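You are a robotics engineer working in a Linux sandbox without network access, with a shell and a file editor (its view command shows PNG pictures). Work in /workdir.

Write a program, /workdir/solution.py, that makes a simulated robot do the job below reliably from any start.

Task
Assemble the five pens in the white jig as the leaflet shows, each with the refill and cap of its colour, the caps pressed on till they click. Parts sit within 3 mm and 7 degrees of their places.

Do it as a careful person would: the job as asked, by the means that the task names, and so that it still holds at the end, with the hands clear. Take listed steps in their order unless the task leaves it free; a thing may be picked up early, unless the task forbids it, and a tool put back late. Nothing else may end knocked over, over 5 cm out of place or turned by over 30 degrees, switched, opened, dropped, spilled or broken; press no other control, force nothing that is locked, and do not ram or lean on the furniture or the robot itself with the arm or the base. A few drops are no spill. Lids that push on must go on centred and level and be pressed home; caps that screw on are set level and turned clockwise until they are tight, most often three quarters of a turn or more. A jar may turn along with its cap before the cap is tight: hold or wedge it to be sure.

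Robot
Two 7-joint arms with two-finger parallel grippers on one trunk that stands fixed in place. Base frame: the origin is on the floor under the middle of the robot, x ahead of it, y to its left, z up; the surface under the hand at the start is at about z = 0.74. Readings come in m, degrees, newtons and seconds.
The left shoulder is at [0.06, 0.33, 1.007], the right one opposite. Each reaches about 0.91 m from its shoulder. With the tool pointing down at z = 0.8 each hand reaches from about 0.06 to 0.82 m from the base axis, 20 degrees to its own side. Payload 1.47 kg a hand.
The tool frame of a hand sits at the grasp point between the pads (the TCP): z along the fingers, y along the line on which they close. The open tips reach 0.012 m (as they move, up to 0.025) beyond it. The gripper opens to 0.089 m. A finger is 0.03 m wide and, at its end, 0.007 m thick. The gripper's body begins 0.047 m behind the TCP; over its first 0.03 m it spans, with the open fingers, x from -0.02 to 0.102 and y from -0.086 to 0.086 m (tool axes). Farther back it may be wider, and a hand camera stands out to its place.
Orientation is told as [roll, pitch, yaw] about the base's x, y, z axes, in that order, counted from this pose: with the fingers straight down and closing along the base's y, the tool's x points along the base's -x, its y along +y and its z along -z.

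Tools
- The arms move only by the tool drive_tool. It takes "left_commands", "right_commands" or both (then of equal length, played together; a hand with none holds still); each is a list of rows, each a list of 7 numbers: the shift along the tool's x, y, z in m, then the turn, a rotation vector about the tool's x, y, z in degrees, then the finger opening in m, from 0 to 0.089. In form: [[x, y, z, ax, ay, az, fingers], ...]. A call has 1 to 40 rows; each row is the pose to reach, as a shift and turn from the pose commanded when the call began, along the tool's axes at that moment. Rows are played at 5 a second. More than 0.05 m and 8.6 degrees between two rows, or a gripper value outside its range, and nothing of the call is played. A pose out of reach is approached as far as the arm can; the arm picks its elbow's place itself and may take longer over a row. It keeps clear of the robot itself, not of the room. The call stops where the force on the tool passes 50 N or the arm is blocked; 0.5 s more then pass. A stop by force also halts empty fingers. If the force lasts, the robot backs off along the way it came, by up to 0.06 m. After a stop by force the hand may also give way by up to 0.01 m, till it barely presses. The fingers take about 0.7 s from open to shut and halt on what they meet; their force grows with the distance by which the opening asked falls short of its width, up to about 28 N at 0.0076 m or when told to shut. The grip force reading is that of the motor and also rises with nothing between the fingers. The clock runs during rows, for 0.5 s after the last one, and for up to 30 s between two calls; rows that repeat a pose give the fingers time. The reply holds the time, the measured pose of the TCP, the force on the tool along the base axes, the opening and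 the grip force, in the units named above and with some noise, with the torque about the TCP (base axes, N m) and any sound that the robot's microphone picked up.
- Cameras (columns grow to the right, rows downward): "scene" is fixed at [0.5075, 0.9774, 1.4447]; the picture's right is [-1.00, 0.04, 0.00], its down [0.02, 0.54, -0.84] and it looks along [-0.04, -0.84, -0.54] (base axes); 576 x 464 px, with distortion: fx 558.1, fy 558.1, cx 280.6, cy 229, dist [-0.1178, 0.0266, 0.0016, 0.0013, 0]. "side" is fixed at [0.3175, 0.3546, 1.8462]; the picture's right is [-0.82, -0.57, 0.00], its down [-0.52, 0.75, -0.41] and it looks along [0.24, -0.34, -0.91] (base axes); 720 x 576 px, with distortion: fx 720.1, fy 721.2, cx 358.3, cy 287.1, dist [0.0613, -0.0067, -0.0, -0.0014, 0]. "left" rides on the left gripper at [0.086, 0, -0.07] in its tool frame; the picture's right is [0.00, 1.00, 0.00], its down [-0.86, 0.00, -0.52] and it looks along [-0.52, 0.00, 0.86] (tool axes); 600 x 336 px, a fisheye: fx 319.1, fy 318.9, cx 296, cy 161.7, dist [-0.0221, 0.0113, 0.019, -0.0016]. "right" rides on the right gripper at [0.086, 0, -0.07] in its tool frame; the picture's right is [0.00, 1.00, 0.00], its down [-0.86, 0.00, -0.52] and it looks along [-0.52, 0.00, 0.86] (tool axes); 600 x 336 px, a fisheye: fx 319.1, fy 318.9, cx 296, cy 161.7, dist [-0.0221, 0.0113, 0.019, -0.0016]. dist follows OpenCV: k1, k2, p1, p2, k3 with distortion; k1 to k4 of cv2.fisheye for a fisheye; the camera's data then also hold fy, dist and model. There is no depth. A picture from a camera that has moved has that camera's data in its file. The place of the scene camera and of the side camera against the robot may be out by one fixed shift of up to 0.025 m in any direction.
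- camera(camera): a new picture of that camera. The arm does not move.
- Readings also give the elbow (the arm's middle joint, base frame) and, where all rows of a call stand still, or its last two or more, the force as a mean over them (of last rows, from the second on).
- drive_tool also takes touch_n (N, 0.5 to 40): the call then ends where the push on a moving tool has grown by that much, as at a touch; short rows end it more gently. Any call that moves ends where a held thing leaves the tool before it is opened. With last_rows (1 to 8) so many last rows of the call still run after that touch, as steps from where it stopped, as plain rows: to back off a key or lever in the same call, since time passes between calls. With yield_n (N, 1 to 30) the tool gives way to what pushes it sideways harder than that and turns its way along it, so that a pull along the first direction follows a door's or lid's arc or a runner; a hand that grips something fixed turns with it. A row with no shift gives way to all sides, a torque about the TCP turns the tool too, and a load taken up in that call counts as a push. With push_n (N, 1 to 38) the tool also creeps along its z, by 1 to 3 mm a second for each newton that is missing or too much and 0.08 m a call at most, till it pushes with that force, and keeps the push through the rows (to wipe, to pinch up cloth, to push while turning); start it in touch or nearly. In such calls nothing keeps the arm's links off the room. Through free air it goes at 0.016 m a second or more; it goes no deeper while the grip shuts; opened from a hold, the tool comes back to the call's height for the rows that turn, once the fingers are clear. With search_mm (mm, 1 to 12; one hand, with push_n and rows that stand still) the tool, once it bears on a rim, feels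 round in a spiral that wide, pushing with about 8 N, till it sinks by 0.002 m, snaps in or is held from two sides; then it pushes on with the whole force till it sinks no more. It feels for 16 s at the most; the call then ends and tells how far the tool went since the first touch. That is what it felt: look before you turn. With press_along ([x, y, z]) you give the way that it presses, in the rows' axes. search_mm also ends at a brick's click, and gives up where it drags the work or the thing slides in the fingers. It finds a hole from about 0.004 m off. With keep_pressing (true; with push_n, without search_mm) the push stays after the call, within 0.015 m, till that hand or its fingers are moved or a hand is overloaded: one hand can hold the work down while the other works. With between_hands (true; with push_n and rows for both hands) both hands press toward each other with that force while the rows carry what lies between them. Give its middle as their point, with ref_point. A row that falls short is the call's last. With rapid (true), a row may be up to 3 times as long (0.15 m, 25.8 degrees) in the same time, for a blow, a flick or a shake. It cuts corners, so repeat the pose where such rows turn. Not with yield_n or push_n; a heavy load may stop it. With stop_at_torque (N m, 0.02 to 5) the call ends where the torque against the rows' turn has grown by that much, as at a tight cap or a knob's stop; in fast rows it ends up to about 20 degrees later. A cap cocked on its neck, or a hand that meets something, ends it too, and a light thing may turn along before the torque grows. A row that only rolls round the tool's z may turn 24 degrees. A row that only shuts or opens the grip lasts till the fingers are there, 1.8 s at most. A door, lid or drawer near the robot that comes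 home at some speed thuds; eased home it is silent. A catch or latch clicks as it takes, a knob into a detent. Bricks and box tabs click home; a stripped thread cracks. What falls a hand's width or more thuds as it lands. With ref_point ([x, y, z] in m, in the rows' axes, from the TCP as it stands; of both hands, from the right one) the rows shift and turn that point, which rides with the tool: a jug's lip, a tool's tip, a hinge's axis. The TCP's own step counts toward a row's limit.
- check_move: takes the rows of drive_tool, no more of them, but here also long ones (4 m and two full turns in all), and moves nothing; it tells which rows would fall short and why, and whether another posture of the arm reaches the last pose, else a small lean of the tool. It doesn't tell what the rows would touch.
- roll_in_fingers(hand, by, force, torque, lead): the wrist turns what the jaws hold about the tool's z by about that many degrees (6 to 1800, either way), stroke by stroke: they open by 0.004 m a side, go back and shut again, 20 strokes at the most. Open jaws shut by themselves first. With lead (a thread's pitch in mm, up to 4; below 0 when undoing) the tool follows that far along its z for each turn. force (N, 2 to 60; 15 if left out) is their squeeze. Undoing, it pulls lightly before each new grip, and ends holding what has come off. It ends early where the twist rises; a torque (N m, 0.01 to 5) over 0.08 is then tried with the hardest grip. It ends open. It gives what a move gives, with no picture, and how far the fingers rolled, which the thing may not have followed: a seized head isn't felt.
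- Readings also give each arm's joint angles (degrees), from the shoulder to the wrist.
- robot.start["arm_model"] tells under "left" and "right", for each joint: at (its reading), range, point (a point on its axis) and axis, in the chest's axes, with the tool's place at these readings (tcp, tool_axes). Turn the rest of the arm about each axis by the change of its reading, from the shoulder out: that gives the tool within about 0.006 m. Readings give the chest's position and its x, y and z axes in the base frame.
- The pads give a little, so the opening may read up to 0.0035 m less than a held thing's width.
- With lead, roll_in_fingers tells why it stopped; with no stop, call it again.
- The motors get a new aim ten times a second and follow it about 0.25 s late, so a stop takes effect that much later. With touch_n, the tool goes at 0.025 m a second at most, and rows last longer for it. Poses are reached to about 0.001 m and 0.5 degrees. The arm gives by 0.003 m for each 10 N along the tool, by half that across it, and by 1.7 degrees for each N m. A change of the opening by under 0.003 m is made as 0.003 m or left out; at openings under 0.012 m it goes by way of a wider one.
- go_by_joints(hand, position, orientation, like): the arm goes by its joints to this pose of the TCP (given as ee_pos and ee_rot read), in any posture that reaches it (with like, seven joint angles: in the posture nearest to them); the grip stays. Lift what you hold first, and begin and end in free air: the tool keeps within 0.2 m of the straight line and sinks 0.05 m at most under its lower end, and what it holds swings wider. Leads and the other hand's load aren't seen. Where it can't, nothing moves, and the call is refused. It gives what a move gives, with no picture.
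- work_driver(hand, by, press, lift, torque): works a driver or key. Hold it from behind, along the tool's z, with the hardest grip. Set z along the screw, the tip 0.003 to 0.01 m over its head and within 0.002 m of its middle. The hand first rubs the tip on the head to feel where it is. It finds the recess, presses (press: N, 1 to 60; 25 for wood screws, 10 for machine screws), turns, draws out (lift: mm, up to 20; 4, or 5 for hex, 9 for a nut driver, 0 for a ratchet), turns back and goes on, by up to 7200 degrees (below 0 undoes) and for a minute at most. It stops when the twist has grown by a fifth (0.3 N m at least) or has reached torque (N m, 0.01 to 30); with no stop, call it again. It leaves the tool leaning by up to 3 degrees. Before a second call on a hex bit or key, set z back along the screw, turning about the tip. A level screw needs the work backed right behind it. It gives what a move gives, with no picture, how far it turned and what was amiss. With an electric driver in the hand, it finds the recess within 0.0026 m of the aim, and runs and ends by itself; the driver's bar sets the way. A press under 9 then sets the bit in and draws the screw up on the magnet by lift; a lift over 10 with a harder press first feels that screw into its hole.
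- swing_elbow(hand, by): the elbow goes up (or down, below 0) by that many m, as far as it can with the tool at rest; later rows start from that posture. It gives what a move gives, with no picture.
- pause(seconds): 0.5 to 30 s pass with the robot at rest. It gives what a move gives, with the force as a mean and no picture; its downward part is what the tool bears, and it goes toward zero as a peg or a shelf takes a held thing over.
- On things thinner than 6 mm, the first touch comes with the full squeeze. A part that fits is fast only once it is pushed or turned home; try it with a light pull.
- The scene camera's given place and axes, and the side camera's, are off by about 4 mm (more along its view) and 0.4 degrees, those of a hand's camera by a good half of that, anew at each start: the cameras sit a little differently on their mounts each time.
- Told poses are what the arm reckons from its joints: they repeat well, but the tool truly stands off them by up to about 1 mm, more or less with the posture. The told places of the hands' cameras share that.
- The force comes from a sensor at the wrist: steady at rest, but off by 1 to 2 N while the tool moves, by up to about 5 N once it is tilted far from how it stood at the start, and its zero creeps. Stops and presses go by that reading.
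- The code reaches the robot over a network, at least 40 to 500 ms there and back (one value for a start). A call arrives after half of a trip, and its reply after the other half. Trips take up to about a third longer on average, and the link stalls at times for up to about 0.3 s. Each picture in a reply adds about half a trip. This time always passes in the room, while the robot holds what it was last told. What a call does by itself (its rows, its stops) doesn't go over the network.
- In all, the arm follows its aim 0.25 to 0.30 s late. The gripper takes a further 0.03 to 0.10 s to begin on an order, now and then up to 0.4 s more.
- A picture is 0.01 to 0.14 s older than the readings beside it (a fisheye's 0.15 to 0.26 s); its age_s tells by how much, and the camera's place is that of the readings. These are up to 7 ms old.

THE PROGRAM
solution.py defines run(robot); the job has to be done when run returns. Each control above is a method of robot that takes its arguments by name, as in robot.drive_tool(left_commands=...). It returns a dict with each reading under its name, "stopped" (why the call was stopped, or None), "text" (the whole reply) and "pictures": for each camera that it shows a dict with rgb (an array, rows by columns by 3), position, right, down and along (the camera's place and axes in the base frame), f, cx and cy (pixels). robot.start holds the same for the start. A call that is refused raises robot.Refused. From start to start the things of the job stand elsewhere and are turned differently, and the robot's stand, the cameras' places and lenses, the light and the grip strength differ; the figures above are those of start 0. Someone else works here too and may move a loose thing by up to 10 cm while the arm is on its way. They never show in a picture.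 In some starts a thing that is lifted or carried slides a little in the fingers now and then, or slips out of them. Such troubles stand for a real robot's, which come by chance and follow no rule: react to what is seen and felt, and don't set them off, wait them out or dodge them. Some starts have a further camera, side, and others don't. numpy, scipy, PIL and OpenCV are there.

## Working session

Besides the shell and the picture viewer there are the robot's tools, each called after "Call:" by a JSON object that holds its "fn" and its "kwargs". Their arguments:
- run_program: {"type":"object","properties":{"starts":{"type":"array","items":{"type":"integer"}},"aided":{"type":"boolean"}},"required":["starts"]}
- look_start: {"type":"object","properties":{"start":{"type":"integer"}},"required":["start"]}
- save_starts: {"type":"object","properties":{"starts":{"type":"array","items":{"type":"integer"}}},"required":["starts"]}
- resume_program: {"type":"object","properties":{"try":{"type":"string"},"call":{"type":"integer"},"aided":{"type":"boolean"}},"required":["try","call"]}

Start 0 reads:
time_s: 0.0
left_ee_pos: [0.3312, 0.6245, 1.0514]
left_ee_rot: [0.0, 0.0, -0.1]
left_contact_force: [0.0, 0.0, 0.0]
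left_moment: [0.0, 0.0, 0.0]
left_opening: 0.0887
left_gripper_force: 0.1
left_joint angles: [-55.9, -15.4, 7.4, 118.9, 2.0, 76.5, 130.7]
left_elbow: [0.05, 0.303, 1.303]
right_ee_pos: [0.3606, -0.1527, 1.1009]
right_ee_rot: [0.0, 0.0, 0.0]
right_contact_force: [0.0, 0.0, 0.0]
right_moment: [0.0, 0.0, 0.0]
right_opening: 0.0887
right_gripper_force: 0.0
right_joint angles: [64.9, -28.1, -25.5, 118.4, -11.7, 87.4, -137.4]
right_elbow: [0.0401, -0.4269, 1.2879]
chest position: [-0.0001, -0.0002, 1.0071]
chest axes: [[1.0, 0.0, 0.0], [0.0, 1.0, 0.0], [0.0, 0.0, 1.0]]
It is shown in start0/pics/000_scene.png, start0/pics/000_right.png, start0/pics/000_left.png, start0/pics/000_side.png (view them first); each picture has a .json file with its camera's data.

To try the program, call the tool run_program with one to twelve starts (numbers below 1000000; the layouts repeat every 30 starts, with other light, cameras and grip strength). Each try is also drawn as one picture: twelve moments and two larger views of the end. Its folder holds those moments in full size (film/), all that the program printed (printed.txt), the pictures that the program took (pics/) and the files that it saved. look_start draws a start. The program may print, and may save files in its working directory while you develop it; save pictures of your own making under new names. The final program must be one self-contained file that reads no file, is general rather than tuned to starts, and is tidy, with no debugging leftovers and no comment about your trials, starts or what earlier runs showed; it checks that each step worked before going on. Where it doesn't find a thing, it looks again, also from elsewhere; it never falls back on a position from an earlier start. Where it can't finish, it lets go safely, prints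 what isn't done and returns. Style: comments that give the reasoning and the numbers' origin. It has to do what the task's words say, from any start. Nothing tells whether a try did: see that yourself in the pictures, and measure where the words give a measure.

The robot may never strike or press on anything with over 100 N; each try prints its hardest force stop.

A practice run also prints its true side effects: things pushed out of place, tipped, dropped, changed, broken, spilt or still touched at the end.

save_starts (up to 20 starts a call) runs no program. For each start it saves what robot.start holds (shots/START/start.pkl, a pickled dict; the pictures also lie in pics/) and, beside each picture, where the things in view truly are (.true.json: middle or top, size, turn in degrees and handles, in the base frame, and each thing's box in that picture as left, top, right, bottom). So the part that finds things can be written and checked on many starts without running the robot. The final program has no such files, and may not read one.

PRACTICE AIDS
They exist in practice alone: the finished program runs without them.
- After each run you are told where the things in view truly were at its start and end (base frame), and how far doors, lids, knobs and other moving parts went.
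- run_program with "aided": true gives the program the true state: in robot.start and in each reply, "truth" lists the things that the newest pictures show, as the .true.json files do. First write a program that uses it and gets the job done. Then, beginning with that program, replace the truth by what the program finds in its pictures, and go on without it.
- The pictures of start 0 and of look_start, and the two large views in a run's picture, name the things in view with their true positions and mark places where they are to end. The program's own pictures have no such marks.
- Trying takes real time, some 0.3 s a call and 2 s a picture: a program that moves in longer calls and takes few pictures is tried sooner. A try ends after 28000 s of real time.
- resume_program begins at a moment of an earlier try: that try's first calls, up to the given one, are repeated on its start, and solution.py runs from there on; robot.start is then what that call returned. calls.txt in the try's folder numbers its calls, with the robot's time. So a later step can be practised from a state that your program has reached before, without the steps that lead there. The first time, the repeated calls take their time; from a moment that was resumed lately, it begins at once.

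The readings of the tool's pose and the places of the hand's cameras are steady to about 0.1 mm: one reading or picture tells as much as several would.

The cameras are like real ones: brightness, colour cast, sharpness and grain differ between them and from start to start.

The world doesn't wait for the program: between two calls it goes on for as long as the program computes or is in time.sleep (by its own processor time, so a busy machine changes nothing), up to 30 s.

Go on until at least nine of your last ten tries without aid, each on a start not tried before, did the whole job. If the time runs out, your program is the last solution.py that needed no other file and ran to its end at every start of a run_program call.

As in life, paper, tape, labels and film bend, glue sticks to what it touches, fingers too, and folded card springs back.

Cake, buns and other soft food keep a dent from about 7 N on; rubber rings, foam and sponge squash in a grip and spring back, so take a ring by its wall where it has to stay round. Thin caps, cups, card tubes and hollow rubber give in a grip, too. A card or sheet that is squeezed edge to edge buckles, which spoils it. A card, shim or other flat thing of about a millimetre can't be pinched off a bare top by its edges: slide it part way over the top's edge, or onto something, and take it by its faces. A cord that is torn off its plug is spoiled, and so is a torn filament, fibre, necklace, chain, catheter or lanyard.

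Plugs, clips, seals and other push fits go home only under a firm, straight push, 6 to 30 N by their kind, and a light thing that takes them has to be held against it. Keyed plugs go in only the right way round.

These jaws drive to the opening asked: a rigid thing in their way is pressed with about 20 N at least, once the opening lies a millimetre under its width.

```bash
cd /workdir; ls -laR . | head -50; cat start0/pics/*.json; nproc; python3 -c "import cv2, scipy, numpy; print(cv2.__version__, scipy.__version__, numpy.__version__)"
```

```text
.:
total 16
drwxr-xr-x  4 agent agent 4096 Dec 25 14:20 .
drwxr-xr-x 22 root  root  4096 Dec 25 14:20 ..
drwxr-xr-x  2 agent agent 4096 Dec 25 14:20 pics
drwxr-xr-x  3 agent agent 4096 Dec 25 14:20 start0

./pics:
total 8
drwxr-xr-x 2 agent agent 4096 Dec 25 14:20 .
drwxr-xr-x 4 agent agent 4096 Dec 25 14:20 ..

./start0:
total 12
drwxr-xr-x 3 agent agent 4096 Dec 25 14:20 .
drwxr-xr-x 4 agent agent 4096 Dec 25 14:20 ..
drwxr-xr-x 2 agent agent 4096 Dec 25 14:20 pics

./start0/pics:
total 1596
drwxr-xr-x 2 agent agent   4096 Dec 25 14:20 .
drwxr-xr-x 3 agent agent   4096 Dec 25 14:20 ..
-rw-r--r-- 1 agent agent    270 Jan  1  1970 000_left.json
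-rw-r--r-- 1 agent agent 316765 Jan  1  1970 000_left.png
-rw-r--r-- 1 agent agent    270 Jan  1  1970 000_right.json
-rw-r--r-- 1 agent agent 268700 Jan  1  1970 000_right.png
-rw-r--r-- 1 agent agent    273 Jan  1  1970 000_scene.json
-rw-r--r-- 1 agent agent 412536 Jan  1  1970 000_scene.png
-rw-r--r-- 1 agent agent    275 Jan  1  1970 000_side.json
-rw-r--r-- 1 agent agent 602775 Jan  1  1970 000_side.png
{"position": [0.2453, 0.6253, 1.1214], "right": [0.0024, 1.0, -0.0001], "down": [0.8566, -0.002, 0.516], "along": [0.516, -0.0013, -0.8566], "f": 319.1, "cx": 296.0, "cy": 161.7, "fy": 318.9, "dist": [-0.0221, 0.0113, 0.019, -0.0016], "model": "fisheye", "age_s": 0.186}{"position": [0.2748, -0.1526, 1.1714], "right": [0.0, 1.0, -0.0005], "down": [0.8562, 0.0003, 0.5166], "along": [0.5166, -0.0004, -0.8562], "f": 319.1, "cx": 296.0, "cy": 161.7, "fy": 318.9, "dist": [-0.0221, 0.0113, 0.019, -0.0016], "model": "fisheye", "age_s": 0.217}{"position": [0.5075, 0.9774, 1.4447], "right": [-0.999, 0.045, 0.0], "down": [0.0243, 0.541, -0.8406], "along": [-0.0378, -0.8398, -0.5416], "f": 558.1, "cx": 280.6, "cy": 229.0, "fy": 558.1, "dist": [-0.1178, 0.0266, 0.0016, 0.0013, 0], "model": "radial", "age_s": 0.114}{"position": [0.3175, 0.3546, 1.8462], "right": [-0.821, -0.5709, 0.0], "down": [-0.5196, 0.7472, -0.4143], "along": [0.2365, -0.3401, -0.9101], "f": 720.1, "cx": 358.3, "cy": 287.1, "fy": 721.2, "dist": [0.0613, -0.0067, -0.0, -0.0014, 0], "model": "radial", "age_s": 0.091}2
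4.12.0 1.16.1 2.3.5
```

View /workdir/start0/pics/000_scene.png

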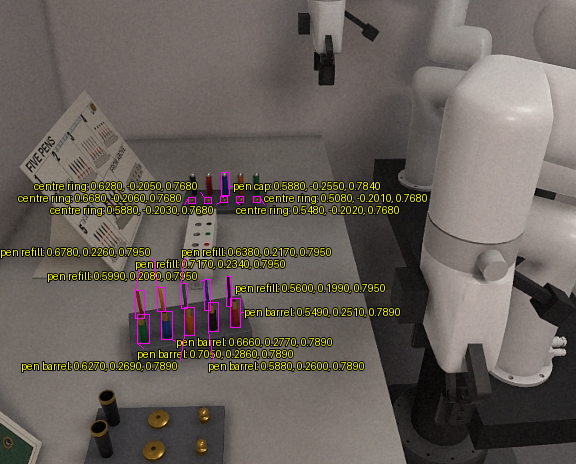

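View /workdir/start0/pics/000_right.png

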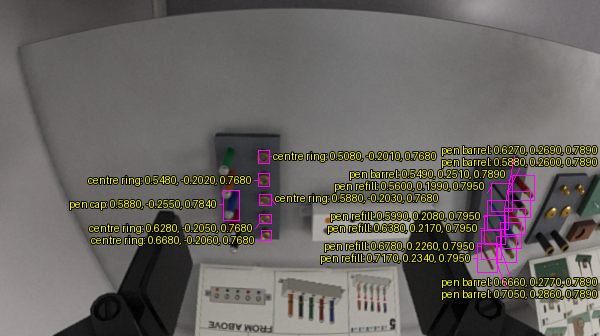

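View /workdir/start0/pics/000_left.png

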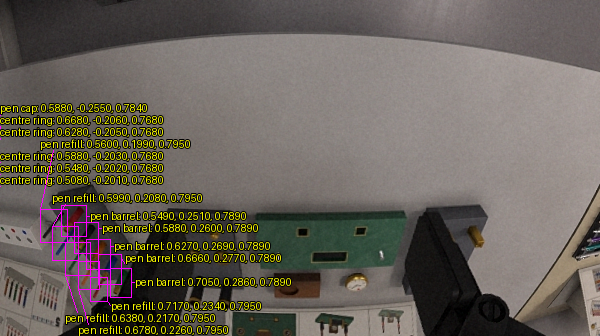

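View /workdir/start0/pics/000_side.png

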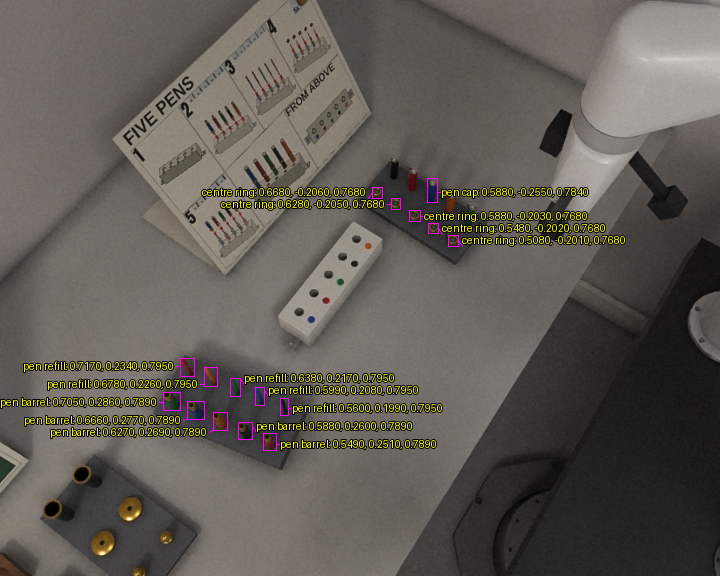

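Call:
{"fn": "save_starts", "kwargs": {"starts": [0,1,2,3,4,5,6,7,8,9,10,11,12,13,14,15,16,17,18,19]}}

```text
shots/0: start.pkl, pics/000_scene.true.json, pics/000_right.true.json, pics/000_left.true.json, pics/000_side.true.json
shots/1: start.pkl, pics/000_scene.true.json, pics/000_right.true.json, pics/000_left.true.json, pics/000_side.true.json
shots/2: start.pkl, pics/000_scene.true.json, pics/000_right.true.json, pics/000_left.true.json, pics/000_side.true.json
shots/3: start.pkl, pics/000_scene.true.json, pics/000_right.true.json, pics/000_left.true.json, pics/000_side.true.json
shots/4: start.pkl, pics/000_scene.true.json, pics/000_right.true.json, pics/000_left.true.json, pics/000_side.true.json
shots/5: start.pkl, pics/000_scene.true.json, pics/000_right.true.json, pics/000_left.true.json, pics/000_side.true.json
shots/6: start.pkl, pics/000_scene.true.json, pics/000_right.true.json, pics/000_left.true.json, pics/000_side.true.json
shots/7: start.pkl, pics/000_scene.true.json, pics/000_right.true.json, pics/000_left.true.json, pics/000_side.true.json
shots/8: start.pkl, pics/000_scene.true.json, pics/000_right.true.json, pics/000_left.true.json, pics/000_side.true.json
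shots/9: start.pkl, pics/000_scene.true.json, pics/000_right.true.json, pics/000_left.true.json, pics/000_side.true.json
shots/10: start.pkl, pics/000_scene.true.json, pics/000_right.true.json, pics/000_left.true.json, pics/000_side.true.json
shots/11: start.pkl, pics/000_scene.true.json, pics/000_right.true.json, pics/000_left.true.json, pics/000_side.true.json
shots/12: start.pkl, pics/000_scene.true.json, pics/000_right.true.json, pics/000_left.true.json, pics/000_side.true.json
shots/13: start.pkl, pics/000_scene.true.json, pics/000_right.true.json, pics/000_left.true.json, pics/000_side.true.json
shots/14: start.pkl, pics/000_scene.true.json, pics/000_right.true.json, pics/000_left.true.json, pics/000_side.true.json
shots/15: start.pkl, pics/000_scene.true.json, pics/000_right.true.json, pics/000_left.true.json, pics/000_side.true.json
shots/16: start.pkl, pics/000_scene.true.json, pics/000_right.true.json, pics/000_left.true.json, pics/000_side.true.json
shots/17: start.pkl, pics/000_scene.true.json, pics/000_right.true.json, pics/000_left.true.json, pics/000_side.true.json
shots/18: start.pkl, pics/000_scene.true.json, pics/000_right.true.json, pics/000_left.true.json, pics/000_side.true.json
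shots/19: start.pkl, pics/000_scene.true.json, pics/000_right.true.json, pics/000_left.true.json, pics/000_side.true.json
```

Call:
{"fn": "save_starts", "kwargs": {"starts": [20,21,22,23,24,25,26,27,28,29]}}

```text
shots/20: start.pkl, pics/000_scene.true.json, pics/000_right.true.json, pics/000_left.true.json, pics/000_side.true.json
shots/21: start.pkl, pics/000_scene.true.json, pics/000_right.true.json, pics/000_left.true.json, pics/000_side.true.json
shots/22: start.pkl, pics/000_scene.true.json, pics/000_right.true.json, pics/000_left.true.json, pics/000_side.true.json
shots/23: start.pkl, pics/000_scene.true.json, pics/000_right.true.json, pics/000_left.true.json, pics/000_side.true.json
shots/24: start.pkl, pics/000_scene.true.json, pics/000_right.true.json, pics/000_left.true.json, pics/000_side.true.json
shots/25: start.pkl, pics/000_scene.true.json, pics/000_right.true.json, pics/000_left.true.json, pics/000_side.true.json
shots/26: start.pkl, pics/000_scene.true.json, pics/000_right.true.json, pics/000_left.true.json, pics/000_side.true.json
shots/27: start.pkl, pics/000_scene.true.json, pics/000_right.true.json, pics/000_left.true.json, pics/000_side.true.json
shots/28: start.pkl, pics/000_scene.true.json, pics/000_right.true.json, pics/000_left.true.json, pics/000_side.true.json
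shots/29: start.pkl, pics/000_scene.true.json, pics/000_right.true.json, pics/000_left.true.json, pics/000_side.true.json
```

```bash
cd /workdir; ls shots/0 shots/0/pics; cat shots/0/pics/000_side.true.json; echo; cat shots/0/pics/000_left.true.json; echo; python3 -c "
import pickle
d=pickle.load(open('shots/0/start.pkl','rb'))
for k,v in d.items():
    if k=='pictures':
        for c,p in v.items(): print(c,{a:(b if a!='rgb' else b.shape) for a,b in p.items()})
    else: print(k,repr(v))
"
```

```text
shots/0:
pics
start.pkl

shots/0/pics:
000_left.json
000_left.png
000_left.true.json
000_right.json
000_right.png
000_right.true.json
000_scene.json
000_scene.png
000_scene.true.json
000_side.json
000_side.png
000_side.true.json
{"time_s": 0.0, "things": [{"name": "pen barrel", "centre": [0.666, 0.277, 0.789], "size": [0.014, 0.014, 0.086], "yaw": -78.0, "tilt": 0, "foot_top_z": [0.746, 0.832], "box": [187, 401, 204, 419]}, {"name": "pen refill", "centre": [0.599, 0.208, 0.795], "size": [0.006, 0.006, 0.098], "yaw": -78.0, "tilt": 1, "foot_top_z": [0.746, 0.844], "box": [255, 387, 264, 405]}, {"name": "centre ring", "centre": [0.508, -0.201, 0.768], "size": [0.017, 0.017, 0.008], "yaw": -92.0, "tilt": 0, "foot_top_z": [0.764, 0.772], "box": [448, 235, 458, 246]}, {"name": "pen barrel", "centre": [0.549, 0.251, 0.789], "size": [0.014, 0.014, 0.086], "yaw": -78.0, "tilt": 0, "foot_top_z": [0.746, 0.832], "box": [263, 433, 276, 450]}, {"name": "pen refill", "centre": [0.717, 0.234, 0.795], "size": [0.006, 0.006, 0.098], "yaw": -78.0, "tilt": 1, "foot_top_z": [0.746, 0.844], "box": [180, 358, 194, 376]}, {"name": "centre ring", "centre": [0.548, -0.202, 0.768], "size": [0.017, 0.017, 0.008], "yaw": -92.0, "tilt": 0, "foot_top_z": [0.764, 0.772], "box": [428, 223, 438, 233]},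 {"name": "pen barrel", "centre": [0.705, 0.286, 0.789], "size": [0.014, 0.014, 0.086], "yaw": -78.0, "tilt": 0, "foot_top_z": [0.746, 0.832], "box": [163, 392, 180, 410]}, {"name": "pen refill", "centre": [0.638, 0.217, 0.795], "size": [0.006, 0.006, 0.098], "yaw": -78.0, "tilt": 1, "foot_top_z": [0.746, 0.844], "box": [230, 378, 240, 396]}, {"name": "centre ring", "centre": [0.588, -0.203, 0.768], "size": [0.017, 0.017, 0.008], "yaw": -92.0, "tilt": 0, "foot_top_z": [0.764, 0.772], "box": [409, 210, 420, 221]}, {"name": "pen barrel", "centre": [0.588, 0.26, 0.789], "size": [0.014, 0.014, 0.086], "yaw": -78.0, "tilt": 0, "foot_top_z": [0.746, 0.832], "box": [238, 422, 252, 439]}, {"name": "pen refill", "centre": [0.56, 0.199, 0.795], "size": [0.006, 0.006, 0.098], "yaw": -78.0, "tilt": 1, "foot_top_z": [0.746, 0.844], "box": [280, 398, 288, 415]}, {"name": "centre ring", "centre": [0.628, -0.205, 0.768], "size": [0.017, 0.017, 0.008], "yaw": -92.0, "tilt": 0, "foot_top_z": [0.764, 0.772], "box": [391, 198, 400, 209]}, {"name": "pen barrel", "centre": [0.627, 0.269, 0.789], "size": [0.014, 0.014, 0.086], "yaw": -78.0, "tilt": 0, "foot_top_z": [0.746, 0.832], "box": [213, 412, 227, 430]}, {"name": "pen refill", "centre": [0.678, 0.226, 0.795], "size": [0.006, 0.006, 0.098], "yaw": -78.0, "tilt": 2, "foot_top_z": [0.746, 0.844], "box": [204, 367, 217, 386]}, {"name": "centre ring", "centre": [0.668, -0.206, 0.768], "size": [0.017, 0.017, 0.008], "yaw": -92.0, "tilt": 0, "foot_top_z": [0.764, 0.772], "box": [372, 187, 382, 198]}, {"name": "pen cap", "centre": [0.588, -0.255, 0.784], "size": [0.014, 0.017, 0.061], "yaw": -92.0, "tilt": 0, "foot_top_z": [0.754, 0.815], "box": [427, 178, 437, 202]}]}
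{"time_s": 0.0, "things": [{"name": "pen barrel", "centre": [0.666, 0.277, 0.789], "size": [0.014, 0.014, 0.086], "yaw": -78.0, "tilt": 0, "foot_top_z": [0.746, 0.832], "box": [98, 254, 121, 284]}, {"name": "pen refill", "centre": [0.599, 0.208, 0.795], "size": [0.006, 0.006, 0.098], "yaw": -78.0, "tilt": 1, "foot_top_z": [0.746, 0.844], "box": [52, 226, 78, 260]}, {"name": "centre ring", "centre": [0.508, -0.201, 0.768], "size": [0.017, 0.017, 0.008], "yaw": -92.0, "tilt": 0, "foot_top_z": [0.764, 0.772], "box": [-56, 177, -50, 185]}, {"name": "pen barrel", "centre": [0.549, 0.251, 0.789], "size": [0.014, 0.014, 0.086], "yaw": -78.0, "tilt": 0, "foot_top_z": [0.746, 0.832], "box": [61, 205, 86, 236]}, {"name": "pen refill", "centre": [0.717, 0.234, 0.795], "size": [0.006, 0.006, 0.098], "yaw": -78.0, "tilt": 1, "foot_top_z": [0.746, 0.844], "box": [90, 277, 107, 301]}, {"name": "centre ring", "centre": [0.548, -0.202, 0.768], "size": [0.017, 0.017, 0.008], "yaw": -92.0, "tilt": 0, "foot_top_z": [0.764, 0.772], "box": [-49, 191, -42, 198]}, {"name": "pen barrel", "centre": [0.705, 0.286, 0.789], "size": [0.014, 0.014, 0.086], "yaw": -78.0, "tilt": 0, "foot_top_z": [0.746, 0.832], "box": [110, 268, 131, 297]}, {"name": "pen refill", "centre": [0.638, 0.217, 0.795], "size": [0.006, 0.006, 0.098], "yaw": -78.0, "tilt": 1, "foot_top_z": [0.746, 0.844], "box": [65, 242, 90, 275]}, {"name": "centre ring", "centre": [0.588, -0.203, 0.768], "size": [0.017, 0.017, 0.008], "yaw": -92.0, "tilt": 0, "foot_top_z": [0.764, 0.772], "box": [-41, 203, -35, 211]}, {"name": "pen barrel", "centre": [0.588, 0.26, 0.789], "size": [0.014, 0.014, 0.086], "yaw": -78.0, "tilt": 0, "foot_top_z": [0.746, 0.832], "box": [74, 222, 98, 253]}, {"name": "pen refill", "centre": [0.56, 0.199, 0.795], "size":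 [0.006, 0.006, 0.098], "yaw": -78.0, "tilt": 1, "foot_top_z": [0.746, 0.844], "box": [40, 209, 67, 242]}, {"name": "centre ring", "centre": [0.628, -0.205, 0.768], "size": [0.017, 0.017, 0.008], "yaw": -92.0, "tilt": 0, "foot_top_z": [0.764, 0.772], "box": [-34, 216, -27, 224]}, {"name": "pen barrel", "centre": [0.627, 0.269, 0.789], "size": [0.014, 0.014, 0.086], "yaw": -78.0, "tilt": 0, "foot_top_z": [0.746, 0.832], "box": [86, 239, 110, 269]}, {"name": "pen refill", "centre": [0.678, 0.226, 0.795], "size": [0.006, 0.006, 0.098], "yaw": -78.0, "tilt": 2, "foot_top_z": [0.746, 0.844], "box": [78, 261, 99, 289]}, {"name": "centre ring", "centre": [0.668, -0.206, 0.768], "size": [0.017, 0.017, 0.008], "yaw": -92.0, "tilt": 0, "foot_top_z": [0.764, 0.772], "box": [-27, 228, -20, 236]}, {"name": "pen cap", "centre": [0.588, -0.255, 0.784], "size": [0.014, 0.017, 0.061], "yaw": -92.0, "tilt": 0, "foot_top_z": [0.754, 0.815], "box": [-63, 198, -41, 222]}]}
stopped None
text 'time_s: 0.0\nleft_ee_pos: [0.3312, 0.6245, 1.0514]\nleft_ee_rot: [0.0, 0.0, -0.1]\nleft_contact_force: [0.0, 0.0, 0.0]\nleft_moment: [0.0, 0.0, 0.0]\nleft_opening: 0.0887\nleft_gripper_force: 0.1\nleft_joint angles: [-55.9, -15.4, 7.4, 118.9, 2.0, 76.5, 130.7]\nleft_elbow: [0.05, 0.303, 1.303]\nright_ee_pos: [0.3606, -0.1527, 1.1009]\nright_ee_rot: [0.0, 0.0, 0.0]\nright_contact_force: [0.0, 0.0, 0.0]\nright_moment: [0.0, 0.0, 0.0]\nright_opening: 0.0887\nright_gripper_force: 0.0\nright_joint angles: [64.9, -28.1, -25.5, 118.4, -11.7, 87.4, -137.4]\nright_elbow: [0.0401, -0.4269, 1.2879]\nchest position: [-0.0001, -0.0002, 1.0071]\nchest axes: [[1.0, 0.0, 0.0], [0.0, 1.0, 0.0], [0.0, 0.0, 1.0]]'
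time_s 0.0
left_ee_pos [0.3312, 0.6245, 1.0514]
left_ee_rot [0.0, 0.0, -0.1]
left_contact_force [0.0, 0.0, 0.0]
left_moment [0.0, 0.0, 0.0]
left_opening 0.0887
left_gripper_force 0.1
left_joint angles [-55.9, -15.4, 7.4, 118.9, 2.0, 76.5, 130.7]
left_elbow [0.05, 0.303, 1.303]
right_ee_pos [0.3606, -0.1527, 1.1009]
right_ee_rot [0.0, 0.0, 0.0]
right_contact_force [0.0, 0.0, 0.0]
right_moment [0.0, 0.0, 0.0]
right_opening 0.0887
right_gripper_force 0.0
right_joint angles [64.9, -28.1, -25.5, 118.4, -11.7, 87.4, -137.4]
right_elbow [0.0401, -0.4269, 1.2879]
chest position [-0.0001, -0.0002, 1.0071]
chest axes [[1.0, 0.0, 0.0], [0.0, 1.0, 0.0], [0.0, 0.0, 1.0]]
scene {'position': array([0.5075, 0.9774, 1.4447]), 'right': array([-0.999,  0.045,  0.   ]), 'down': array([ 0.0243,  0.541 , -0.8406]), 'along': array([-0.0378, -0.8398, -0.5416]), 'f': 558.1, 'cx': 280.6, 'cy': 229.0, 'fy': 558.1, 'dist': array([-0.1178,  0.0266,  0.0016,  0.0013,  0.    ]), 'model': 'radial', 'age_s': 0.114, 'rgb': (464, 576, 3)}
right {'position': array([ 0.2748, -0.1526,  1.1714]), 'right': array([ 0.e+00,  1.e+00, -5.e-04]), 'down': array([8.562e-01, 3.000e-04, 5.166e-01]), 'along': array([ 5.166e-01, -4.000e-04, -8.562e-01]), 'f': 319.1, 'cx': 296.0, 'cy': 161.7, 'fy': 318.9, 'dist': array([-0.0221,  0.0113,  0.019 , -0.0016]), 'model': 'fisheye', 'age_s': 0.217, 'rgb': (336, 600, 3)}
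left {'position': array([0.2453, 0.6253, 1.1214]), 'right': array([ 2.4e-03,  1.0e+00, -1.0e-04]), 'down': array([ 0.8566, -0.002 ,  0.516 ]), 'along': array([ 0.516 , -0.0013, -0.8566]), 'f': 319.1, 'cx': 296.0, 'cy': 161.7, 'fy': 318.9, 'dist': array([-0.0221,  0.0113,  0.019 , -0.0016]), 'model': 'fisheye', 'age_s': 0.186, 'rgb': (336, 600, 3)}
side {'position': array([0.3175, 0.3546, 1.8462]), 'right': array([-0.821 , -0.5709,  0.    ]), 'down': array([-0.5196,  0.7472, -0.4143]), 'along': array([ 0.2365, -0.3401, -0.9101]), 'f': 720.1, 'cx': 358.3, 'cy': 287.1, 'fy': 721.2, 'dist': array([ 0.0613, -0.0067, -0.    , -0.0014,  0.    ]), 'model': 'radial', 'age_s': 0.091, 'rgb': (576, 720, 3)}
arm_model {'left': {'at': [-55.85, -15.43, 7.43, 118.87, 2.01, 76.48, 130.71], 'range': [[-175.0, 175.0], [-116.0, 118.0], [-175.0, 175.0], [-3.0, 181.0], [-175.0, 175.0], [-95.0, 178.0], [-175.0, 175.0]], 'point': [[0.06, 0.33, 0.0], [0.06, 0.33, 0.0], [0.0162, 0.2655, 0.2824], [0.05, 0.3032, 0.2963], [0.2817, 0.567, 0.2913], [0.2817, 0.567, 0.2913], [0.3313, 0.6245, 0.1943]], 'axis': [[0.0, 0.0, -1.0], [-0.8276, 0.5613, 0.0], [0.1494, 0.2203, -0.9639], [-0.7507, 0.6598, 0.0344], [-0.6357, -0.7355, 0.2344], [-0.7565, 0.654, 0.0004], [0.0007, 0.0002, 1.0]], 'slides': [False, False, False, False, False, False, False], 'tcp': [0.3312, 0.6245, 0.0445], 'tool_axes': [[-1.0, 0.0022, 0.0007], [0.0022, 1.0, -0.0002], [-0.0007, -0.0002, -1.0]]}, 'right': {'at': [64.94, -28.07, -25.52, 118.42, -11.74, 87.37, -137.36], 'range': [[-175.0, 175.0], [-116.0, 118.0], [-175.0, 175.0], [-3.0, 181.0], [-175.0, 175.0], [-95.0, 178.0], [-175.0, 175.0]], 'point': [[0.06, -0.33, 0.0], [0.06, -0.33, 0.0], [0.0016, -0.4549, 0.2585], [0.0398, -0.4266, 0.2808], [0.3047, -0.204, 0.3407], [0.3047, -0.204, 0.3407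], [0.3606, -0.1526, 0.2437]], 'axis': [[0.0, 0.0, 1.0], [-0.9059, 0.4236, 0.0], [-0.1993, -0.4263, 0.8823], [-0.6564, 0.7267, 0.2028], [0.7348, 0.6767, -0.0465], [-0.6775, 0.7356, -0.0005], [-0.0001, -0.0007, -1.0]], 'slides': [False, False, False, False, False, False, False], 'tcp': [0.3606, -0.1527, 0.0939], 'tool_axes': [[-1.0, 0.0, 0.0001], [0.0, 1.0, -0.0007], [-0.0001, -0.0007, -1.0]]}}
```

```bash
cd /workdir; python3 -c "
import pickle, json, glob
import numpy as np
from PIL import Image
for s in range(30):
    d=pickle.load(open(f'shots/{s}/start.pkl','rb'))
    th={}
    for f in glob.glob(f'shots/{s}/pics/*.true.json'):
        for t in json.load(open(f))['things']:
            th[(t['name'],tuple(t['centre']))]=t
    print(s, list(d['pictures']), d['left_ee_pos'], d['left_ee_rot'], d['right_ee_pos'], d['right_ee_rot'], d['chest position'])
    for n in sorted(set(k[0] for k in th)):
        c=np.array([k[1] for k in th if k[0]==n]); t=[v for k,v in th.items() if k[0]==n][0]
        print('   ',n,len(c),c.mean(0).round(3),t['yaw'],t['size'],t['foot_top_z'])
"
```

```text
0 ['scene', 'right', 'left', 'side'] [0.3312, 0.6245, 1.0514] [0.0, 0.0, -0.1] [0.3606, -0.1527, 1.1009] [0.0, 0.0, 0.0] [-0.0001, -0.0002, 1.0071]
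    centre ring 5 [ 0.588 -0.203  0.768] -92.0 [0.017, 0.017, 0.008] [0.764, 0.772]
    pen barrel 5 [0.627 0.269 0.789] -78.0 [0.014, 0.014, 0.086] [0.746, 0.832]
    pen cap 1 [ 0.588 -0.255  0.784] -92.0 [0.014, 0.017, 0.061] [0.754, 0.815]
    pen refill 5 [0.638 0.217 0.795] -78.0 [0.006, 0.006, 0.098] [0.746, 0.844]
1 ['scene', 'right', 'left', 'side'] [0.3874, 0.2517, 1.0688] [0.1, -0.2, -0.1] [0.449, -0.1116, 1.0329] [0.0, 0.0, 0.0] [0.0002, -0.0, 1.007]
    centre ring 5 [ 0.647 -0.097  0.768] -90.0 [0.017, 0.017, 0.008] [0.764, 0.772]
    pen barrel 5 [0.593 0.292 0.789] -88.0 [0.014, 0.014, 0.086] [0.746, 0.832]
    pen cap 1 [ 0.648 -0.149  0.784] -90.0 [0.014, 0.017, 0.061] [0.754, 0.815]
    pen refill 5 [0.595 0.239 0.795] -88.0 [0.006, 0.006, 0.098] [0.746, 0.844]
2 ['scene', 'right', 'left', 'side'] [0.3817, 0.2615, 1.1044] [0.0, 0.0, 0.0] [0.3699, -0.1286, 1.0786] [-0.1, 0.0, 0.0] [-0.0, -0.0, 1.0071]
    centre ring 5 [ 0.515 -0.092  0.768] -126.0 [0.017, 0.017, 0.008] [0.764, 0.772]
    pen barrel 5 [0.636 0.256 0.789] -106.0 [0.014, 0.014, 0.086] [0.746, 0.832]
    pen cap 1 [ 0.486 -0.135  0.784] -126.0 [0.014, 0.017, 0.061] [0.754, 0.815]
    pen refill 5 [0.622 0.205 0.795] -106.0 [0.006, 0.006, 0.098] [0.746, 0.844]
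3 ['scene', 'right', 'left', 'side'] [0.3576, 0.1598, 1.1002] [0.0, 0.0, 0.1] [0.3741, -0.1164, 1.0997] [0.0, 0.0, 0.0] [-0.0, 0.0001, 1.0071]
    centre ring 5 [ 0.492 -0.23   0.768] -86.0 [0.017, 0.017, 0.008] [0.764, 0.772]
    pen barrel 5 [0.524 0.195 0.789] -77.0 [0.014, 0.014, 0.086] [0.746, 0.832]
    pen cap 1 [ 0.497 -0.282  0.784] -86.0 [0.014, 0.017, 0.061] [0.754, 0.815]
    pen refill 5 [0.537 0.144 0.795] -77.0 [0.006, 0.006, 0.098] [0.746, 0.844]
4 ['scene', 'right', 'left', 'side'] [0.3662, 0.1394, 1.1037] [-0.3, 0.0, 0.4] [0.4127, -0.2096, 1.0436] [0.0, -0.1, 0.0] [-0.0001, -0.0001, 1.007]
    centre ring 5 [ 0.604 -0.283  0.768] -77.0 [0.017, 0.017, 0.008] [0.764, 0.772]
    pen barrel 5 [0.615 0.18  0.789] -91.0 [0.014, 0.014, 0.086] [0.746, 0.832]
    pen cap 1 [ 0.617 -0.333  0.784] -77.0 [0.014, 0.017, 0.061] [0.754, 0.815]
    pen refill 5 [0.614 0.127 0.795] -91.0 [0.006, 0.006, 0.098] [0.746, 0.844]
5 ['scene', 'right', 'left', 'side'] [0.4251, 0.1843, 1.0351] [0.1, -0.1, -0.1] [0.3755, -0.1102, 1.0824] [0.0, 0.0, 0.0] [0.0001, -0.0001, 1.0069]
    centre ring 5 [ 0.587 -0.193  0.768] -91.0 [0.017, 0.017, 0.008] [0.764, 0.772]
    pen barrel 5 [0.602 0.203 0.789] -102.0 [0.014, 0.014, 0.086] [0.746, 0.832]
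    pen cap 1 [ 0.588 -0.245  0.784] -91.0 [0.014, 0.017, 0.061] [0.754, 0.815]
    pen refill 5 [0.591 0.151 0.795] -102.0 [0.006, 0.006, 0.098] [0.746, 0.844]
6 ['scene', 'right', 'left', 'side'] [0.4394, 0.1453, 1.0659] [0.0, 0.0, 0.0] [0.4373, -0.1514, 1.0364] [0.0, 0.0, 0.0] [-0.0, -0.0, 1.007]
    centre ring 5 [ 0.54  -0.23   0.768] -70.0 [0.017, 0.017, 0.008] [0.764, 0.772]
    pen barrel 5 [0.565 0.209 0.789] -96.0 [0.014, 0.014, 0.086] [0.746, 0.832]
    pen cap 1 [ 0.559 -0.278  0.784] -70.0 [0.014, 0.017, 0.061] [0.754, 0.815]
    pen refill 5 [0.559 0.157 0.795] -96.0 [0.006, 0.006, 0.098] [0.746, 0.844]
7 ['scene', 'right', 'left', 'side'] [0.3814, 0.0883, 1.0957] [0.0, 0.0, 0.0] [0.4409, -0.2967, 1.0146] [0.0, 0.0, 0.0] [0.0001, 0.0002, 1.0072]
    centre ring 5 [ 0.626 -0.291  0.768] -103.0 [0.017, 0.017, 0.008] [0.764, 0.772]
    pen barrel 5 [0.562 0.079 0.789] -81.0 [0.014, 0.014, 0.086] [0.746, 0.832]
    pen cap 1 [ 0.616 -0.342  0.784] -103.0 [0.014, 0.017, 0.061] [0.754, 0.815]
    pen refill 5 [0.571 0.027 0.795] -81.0 [0.006, 0.006, 0.098] [0.746, 0.844]
8 ['scene', 'right', 'left', 'side'] [0.4391, 0.1436, 1.0381] [-0.2, 0.2, 0.4] [0.3963, -0.2391, 1.0826] [0.0, 0.0, 0.0] [-0.0002, -0.0001, 1.0069]
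    centre ring 5 [ 0.543 -0.286  0.768] -121.0 [0.017, 0.017, 0.008] [0.764, 0.772]
    pen barrel 5 [0.525 0.161 0.789] -103.0 [0.014, 0.014, 0.086] [0.746, 0.832]
    pen cap 1 [ 0.517 -0.331  0.784] -121.0 [0.014, 0.017, 0.061] [0.754, 0.815]
    pen refill 5 [0.513 0.109 0.795] -103.0 [0.006, 0.006, 0.098] [0.746, 0.844]
9 ['scene', 'right', 'left', 'side'] [0.3996, 0.2334, 1.0709] [-0.1, 0.0, 0.1] [0.4331, -0.1641, 1.009] [-0.2, -0.2, 0.3] [-0.0, -0.0, 1.0072]
    centre ring 5 [ 0.586 -0.213  0.768] -93.0 [0.017, 0.017, 0.008] [0.764, 0.772]
    pen barrel 5 [0.534 0.276 0.789] -90.0 [0.014, 0.014, 0.086] [0.746, 0.832]
    pen cap 1 [ 0.584 -0.265  0.784] -93.0 [0.014, 0.017, 0.061] [0.754, 0.815]
    pen refill 5 [0.535 0.223 0.795] -90.0 [0.006, 0.006, 0.098] [0.746, 0.844]
10 ['scene', 'right', 'left', 'side'] [0.3589, 0.1573, 1.0884] [0.0, 0.1, 0.0] [0.3702, -0.1275, 1.0999] [0.0, 0.0, 0.0] [0.0, 0.0, 1.0069]
    centre ring 5 [ 0.442 -0.191  0.768] -54.0 [0.017, 0.017, 0.008] [0.764, 0.772]
    pen barrel 5 [0.549 0.279 0.789] -124.0 [0.014, 0.014, 0.086] [0.746, 0.832]
    pen cap 1 [ 0.474 -0.232  0.784] -54.0 [0.014, 0.017, 0.061] [0.754, 0.815]
    pen refill 5 [0.52  0.235 0.795] -124.0 [0.006, 0.006, 0.098] [0.746, 0.844]
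11 ['scene', 'right', 'left', 'side'] [0.3641, 0.2859, 1.093] [0.0, 0.0, 0.1] [0.3784, -0.1012, 1.089] [0.1, 0.0, 0.0] [-0.0001, -0.0001, 1.007]
    centre ring 5 [ 0.498 -0.114  0.768] -100.0 [0.017, 0.017, 0.008] [0.764, 0.772]
    pen barrel 5 [0.577 0.348 0.789] -94.0 [0.014, 0.014, 0.086] [0.746, 0.832]
    pen cap 1 [ 0.49  -0.165  0.784] -100.0 [0.014, 0.017, 0.061] [0.754, 0.815]
    pen refill 5 [0.574 0.295 0.795] -94.0 [0.006, 0.006, 0.098] [0.746, 0.844]
12 ['scene', 'right', 'left', 'side'] [0.3698, 0.1285, 1.0832] [-0.1, 0.0, 0.1] [0.4514, -0.2846, 0.9959] [0.0, 0.0, 0.0] [0.0001, 0.0001, 1.0068]
    centre ring 5 [ 0.477 -0.304  0.768] -123.0 [0.017, 0.017, 0.008] [0.764, 0.772]
    pen barrel 5 [0.6   0.132 0.789] -112.0 [0.014, 0.014, 0.086] [0.746, 0.832]
    pen cap 1 [ 0.45  -0.348  0.784] -123.0 [0.014, 0.017, 0.061] [0.754, 0.815]
    pen refill 5 [0.58  0.082 0.795] -112.0 [0.006, 0.006, 0.098] [0.746, 0.844]
13 ['scene', 'right', 'left', 'side'] [0.3274, 0.6285, 1.0378] [0.0, 0.0, 0.0] [0.4485, -0.112, 1.0248] [0.0, 0.0, 0.1] [0.0, 0.0, 1.0069]
    centre ring 5 [ 0.643 -0.156  0.768] -71.0 [0.017, 0.017, 0.008] [0.764, 0.772]
    pen barrel 5 [0.718 0.252 0.789] -91.0 [0.014, 0.014, 0.086] [0.746, 0.832]
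    pen cap 1 [ 0.661 -0.204  0.784] -71.0 [0.014, 0.017, 0.061] [0.754, 0.815]
    pen refill 5 [0.717 0.199 0.795] -91.0 [0.006, 0.006, 0.098] [0.746, 0.844]
14 ['scene', 'right', 'left', 'side'] [0.2769, 0.6668, 1.0553] [0.0, 0.0, 0.1] [0.4924, -0.1171, 1.0161] [0.0, -0.1, 0.0] [0.0001, -0.0001, 1.007]
    centre ring 5 [ 0.564 -0.127  0.768] -123.0 [0.017, 0.017, 0.008] [0.764, 0.772]
    pen barrel 5 [0.552 0.381 0.789] -80.0 [0.014, 0.014, 0.086] [0.746, 0.832]
    pen cap 1 [ 0.537 -0.172  0.784] -123.0 [0.014, 0.017, 0.061] [0.754, 0.815]
    pen refill 5 [0.561 0.329 0.795] -80.0 [0.006, 0.006, 0.098] [0.746, 0.844]
15 ['scene', 'right', 'left', 'side'] [0.439, 0.1464, 1.0559] [0.0, 0.0, 0.1] [0.3901, -0.2487, 1.1005] [0.0, 0.0, 0.1] [-0.0002, -0.0001, 1.0071]
    centre ring 5 [ 0.583 -0.306  0.768] -81.0 [0.017, 0.017, 0.008] [0.764, 0.772]
    pen barrel 5 [0.593 0.153 0.789] -68.0 [0.014, 0.014, 0.086] [0.746, 0.832]
    pen cap 1 [ 0.592 -0.357  0.784] -81.0 [0.014, 0.017, 0.061] [0.754, 0.815]
    pen refill 5 [0.613 0.104 0.795] -68.0 [0.006, 0.006, 0.098] [0.746, 0.844]
16 ['scene', 'right', 'left', 'side'] [0.4713, 0.2509, 1.0135] [-0.1, 0.0, 0.2] [0.4076, -0.2194, 1.0416] [-0.1, -0.1, 0.0] [-0.0, -0.0001, 1.007]
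    centre ring 5 [ 0.646 -0.242  0.768] -127.0 [0.017, 0.017, 0.008] [0.764, 0.772]
    pen barrel 5 [0.551 0.212 0.789] -95.0 [0.014, 0.014, 0.086] [0.746, 0.832]
    pen cap 1 [ 0.616 -0.284  0.784] -127.0 [0.014, 0.017, 0.061] [0.754, 0.815]
    pen refill 5 [0.547 0.159 0.795] -95.0 [0.006, 0.006, 0.098] [0.746, 0.844]
17 ['scene', 'right', 'left', 'side'] [0.5651, 0.3375, 1.0225] [-0.1, 0.0, 0.1] [0.4407, -0.1431, 0.9993] [0.0, 0.0, 0.0] [0.0001, 0.0002, 1.0072]
    centre ring 5 [ 0.604 -0.165  0.768] -119.0 [0.017, 0.017, 0.008] [0.764, 0.772]
    pen barrel 5 [0.692 0.225 0.789] -81.0 [0.014, 0.014, 0.086] [0.746, 0.832]
    pen cap 1 [ 0.58  -0.212  0.784] -119.0 [0.014, 0.017, 0.061] [0.754, 0.815]
    pen refill 5 [0.701 0.172 0.795] -81.0 [0.006, 0.006, 0.098] [0.746, 0.844]
18 ['scene', 'right', 'left', 'side'] [0.4109, 0.2119, 1.0507] [0.3, 0.0, 0.0] [0.3824, -0.0819, 1.0943] [-0.1, 0.1, 0.1] [-0.0001, -0.0, 1.0072]
    centre ring 5 [ 0.554 -0.15   0.768] -118.0 [0.017, 0.017, 0.008] [0.764, 0.772]
    pen barrel 5 [0.456 0.286 0.789] -97.0 [0.014, 0.014, 0.086] [0.746, 0.832]
    pen cap 1 [ 0.531 -0.197  0.784] -118.0 [0.014, 0.017, 0.061] [0.754, 0.815]
    pen refill 5 [0.45  0.234 0.795] -97.0 [0.006, 0.006, 0.098] [0.746, 0.844]
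19 ['scene', 'right', 'left', 'side'] [0.4503, 0.6674, 1.0417] [0.0, 0.0, 0.0] [0.4361, -0.1537, 1.0673] [0.0, 0.0, 0.0] [0.0, 0.0001, 1.0071]
    centre ring 5 [ 0.614 -0.271  0.768] -102.0 [0.017, 0.017, 0.008] [0.764, 0.772]
    pen barrel 5 [0.705 0.203 0.789] -109.0 [0.014, 0.014, 0.086] [0.746, 0.832]
    pen cap 1 [ 0.605 -0.322  0.784] -102.0 [0.014, 0.017, 0.061] [0.754, 0.815]
    pen refill 5 [0.688 0.152 0.795] -109.0 [0.006, 0.006, 0.098] [0.746, 0.844]
20 ['scene', 'right', 'left', 'side'] [0.4574, 0.6593, 1.0931] [0.0, 0.0, 0.0] [0.5045, -0.2994, 1.0005] [0.0, -0.1, 0.0] [0.0001, 0.0, 1.0069]
    centre ring 5 [ 0.62  -0.263  0.768] -98.0 [0.017, 0.017, 0.008] [0.764, 0.772]
    pen barrel 5 [0.71  0.158 0.789] -94.0 [0.014, 0.014, 0.086] [0.746, 0.832]
    pen cap 1 [ 0.615 -0.314  0.784] -98.0 [0.014, 0.017, 0.061] [0.754, 0.815]
    pen refill 5 [0.707 0.105 0.795] -94.0 [0.006, 0.006, 0.098] [0.746, 0.844]
21 ['scene', 'right', 'left', 'side'] [0.369, 0.131, 1.0911] [0.0, 0.0, 0.1] [0.4127, -0.2089, 1.0545] [0.0, -0.1, 0.1] [0.0001, 0.0001, 1.007]
    centre ring 5 [ 0.496 -0.276  0.768] -62.0 [0.017, 0.017, 0.008] [0.764, 0.772]
    pen barrel 5 [0.513 0.154 0.789] -81.0 [0.014, 0.014, 0.086] [0.746, 0.832]
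    pen cap 1 [ 0.522 -0.321  0.784] -62.0 [0.014, 0.017, 0.061] [0.754, 0.815]
    pen refill 5 [0.522 0.102 0.795] -81.0 [0.006, 0.006, 0.098] [0.746, 0.844]
22 ['scene', 'right', 'left', 'side'] [0.3493, 0.1776, 1.101] [0.0, 0.1, 0.2] [0.431, -0.1702, 1.0417] [0.1, -0.1, 0.0] [0.0002, -0.0001, 1.0071]
    centre ring 5 [ 0.565 -0.143  0.768] -112.0 [0.017, 0.017, 0.008] [0.764, 0.772]
    pen barrel 5 [0.472 0.267 0.789] -109.0 [0.014, 0.014, 0.086] [0.746, 0.832]
    pen cap 1 [ 0.547 -0.192  0.784] -112.0 [0.014, 0.017, 0.061] [0.754, 0.815]
    pen refill 5 [0.456 0.216 0.795] -109.0 [0.006, 0.006, 0.098] [0.746, 0.844]
23 ['scene', 'right', 'left', 'side'] [0.4277, 0.1769, 1.0364] [0.0, 0.0, 0.1] [0.4362, -0.1568, 1.0455] [0.0, -0.1, -0.1] [-0.0001, -0.0001, 1.0072]
    centre ring 5 [ 0.57  -0.191  0.768] -90.0 [0.017, 0.017, 0.008] [0.764, 0.772]
    pen barrel 5 [0.455 0.238 0.789] -87.0 [0.014, 0.014, 0.086] [0.746, 0.832]
    pen cap 1 [ 0.571 -0.243  0.784] -90.0 [0.014, 0.017, 0.061] [0.754, 0.815]
    pen refill 5 [0.458 0.185 0.795] -87.0 [0.006, 0.006, 0.098] [0.746, 0.844]
24 ['scene', 'right', 'left', 'side'] [0.4302, 0.3153, 0.9984] [-0.1, 0.0, 0.0] [0.4334, -0.1634, 1.0245] [0.0, 0.0, 0.0] [0.0001, -0.0001, 1.007]
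    centre ring 5 [ 0.538 -0.126  0.768] -78.0 [0.017, 0.017, 0.008] [0.764, 0.772]
    pen barrel 5 [0.579 0.279 0.789] -107.0 [0.014, 0.014, 0.086] [0.746, 0.832]
    pen cap 1 [ 0.551 -0.176  0.784] -78.0 [0.014, 0.017, 0.061] [0.754, 0.815]
    pen refill 5 [0.564 0.228 0.795] -107.0 [0.006, 0.006, 0.098] [0.746, 0.844]
25 ['scene', 'right', 'left', 'side'] [0.4108, 0.2128, 1.0949] [0.0, 0.0, 0.1] [0.363, -0.1474, 1.0968] [0.0, 0.0, 0.1] [-0.0002, -0.0001, 1.0072]
    centre ring 5 [ 0.564 -0.227  0.768] -92.0 [0.017, 0.017, 0.008] [0.764, 0.772]
    pen barrel 5 [0.454 0.219 0.789] -128.0 [0.014, 0.014, 0.086] [0.746, 0.832]
    pen cap 1 [ 0.563 -0.279  0.784] -92.0 [0.014, 0.017, 0.061] [0.754, 0.815]
    pen refill 5 [0.422 0.177 0.795] -128.0 [0.006, 0.006, 0.098] [0.746, 0.844]
26 ['scene', 'right', 'left', 'side'] [0.4193, 0.1957, 1.0347] [0.0, 0.0, 0.1] [0.2644, -0.5408, 1.0225] [0.0, 0.0, 0.0] [0.0, -0.0, 1.0069]
    centre ring 5 [ 0.619 -0.244  0.768] -62.0 [0.017, 0.017, 0.008] [0.764, 0.772]
    pen barrel 5 [0.621 0.152 0.789] -97.0 [0.014, 0.014, 0.086] [0.746, 0.832]
    pen cap 1 [ 0.645 -0.29   0.784] -62.0 [0.014, 0.017, 0.061] [0.754, 0.815]
    pen refill 5 [0.615 0.099 0.795] -97.0 [0.006, 0.006, 0.098] [0.746, 0.844]
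27 ['scene', 'right', 'left', 'side'] [0.4358, 0.1552, 1.0711] [0.0, 0.0, 0.0] [0.2818, -0.5223, 1.0877] [0.0, 0.1, -0.1] [0.0002, -0.0001, 1.007]
    centre ring 5 [ 0.692 -0.208  0.768] -84.0 [0.017, 0.017, 0.008] [0.764, 0.772]
    pen barrel 5 [0.631 0.21  0.789] -65.0 [0.014, 0.014, 0.086] [0.746, 0.832]
    pen cap 1 [ 0.699 -0.26   0.784] -84.0 [0.014, 0.017, 0.061] [0.754, 0.815]
    pen refill 5 [0.653 0.162 0.795] -65.0 [0.006, 0.006, 0.098] [0.746, 0.844]
28 ['scene', 'right', 'left', 'side'] [0.437, 0.1528, 1.0578] [0.0, 0.0, 0.1] [0.3475, -0.6089, 1.0496] [0.0, 0.0, 0.0] [-0.0, 0.0001, 1.0069]
    centre ring 5 [ 0.679 -0.259  0.768] -77.0 [0.017, 0.017, 0.008] [0.764, 0.772]
    pen barrel 5 [0.644 0.181 0.789] -65.0 [0.014, 0.014, 0.086] [0.746, 0.832]
    pen cap 1 [ 0.692 -0.31   0.784] -77.0 [0.014, 0.017, 0.061] [0.754, 0.815]
    pen refill 5 [0.667 0.133 0.795] -65.0 [0.006, 0.006, 0.098] [0.746, 0.844]
29 ['scene', 'right', 'left', 'side'] [0.4479, 0.6705, 1.0083] [0.0, 0.0, -0.1] [0.4033, -0.2276, 1.1046] [0.0, 0.0, 0.0] [0.0001, -0.0, 1.0071]
    centre ring 5 [ 0.459 -0.237  0.768] -118.0 [0.017, 0.017, 0.008] [0.764, 0.772]
    pen barrel 5 [0.593 0.208 0.789] -124.0 [0.014, 0.014, 0.086] [0.746, 0.832]
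    pen cap 1 [ 0.436 -0.283  0.784] -118.0 [0.014, 0.017, 0.061] [0.754, 0.815]
    pen refill 5 [0.563 0.164 0.795] -124.0 [0.006, 0.006, 0.098] [0.746, 0.844]
```

```bash
cd /workdir; mkdir -p tmp; python3 -c "
import pickle
from PIL import Image
ims=[]
W=Image.new('RGB',(576*3,464*3))
for i in range(9):
    d=pickle.load(open(f'shots/{i}/start.pkl','rb'))
    W.paste(Image.fromarray(d['pictures']['scene']['rgb']),(576*(i%3),464*(i//3)))
W.save('tmp/scenes.png')
d=pickle.load(open(f'shots/0/start.pkl','rb'))
im=Image.fromarray(d['pictures']['side']['rgb']).crop((100,0,500,480)).resize((1200,1440),Image.BICUBIC); im.save('tmp/a.png')
"
```

```text
(no output)
```

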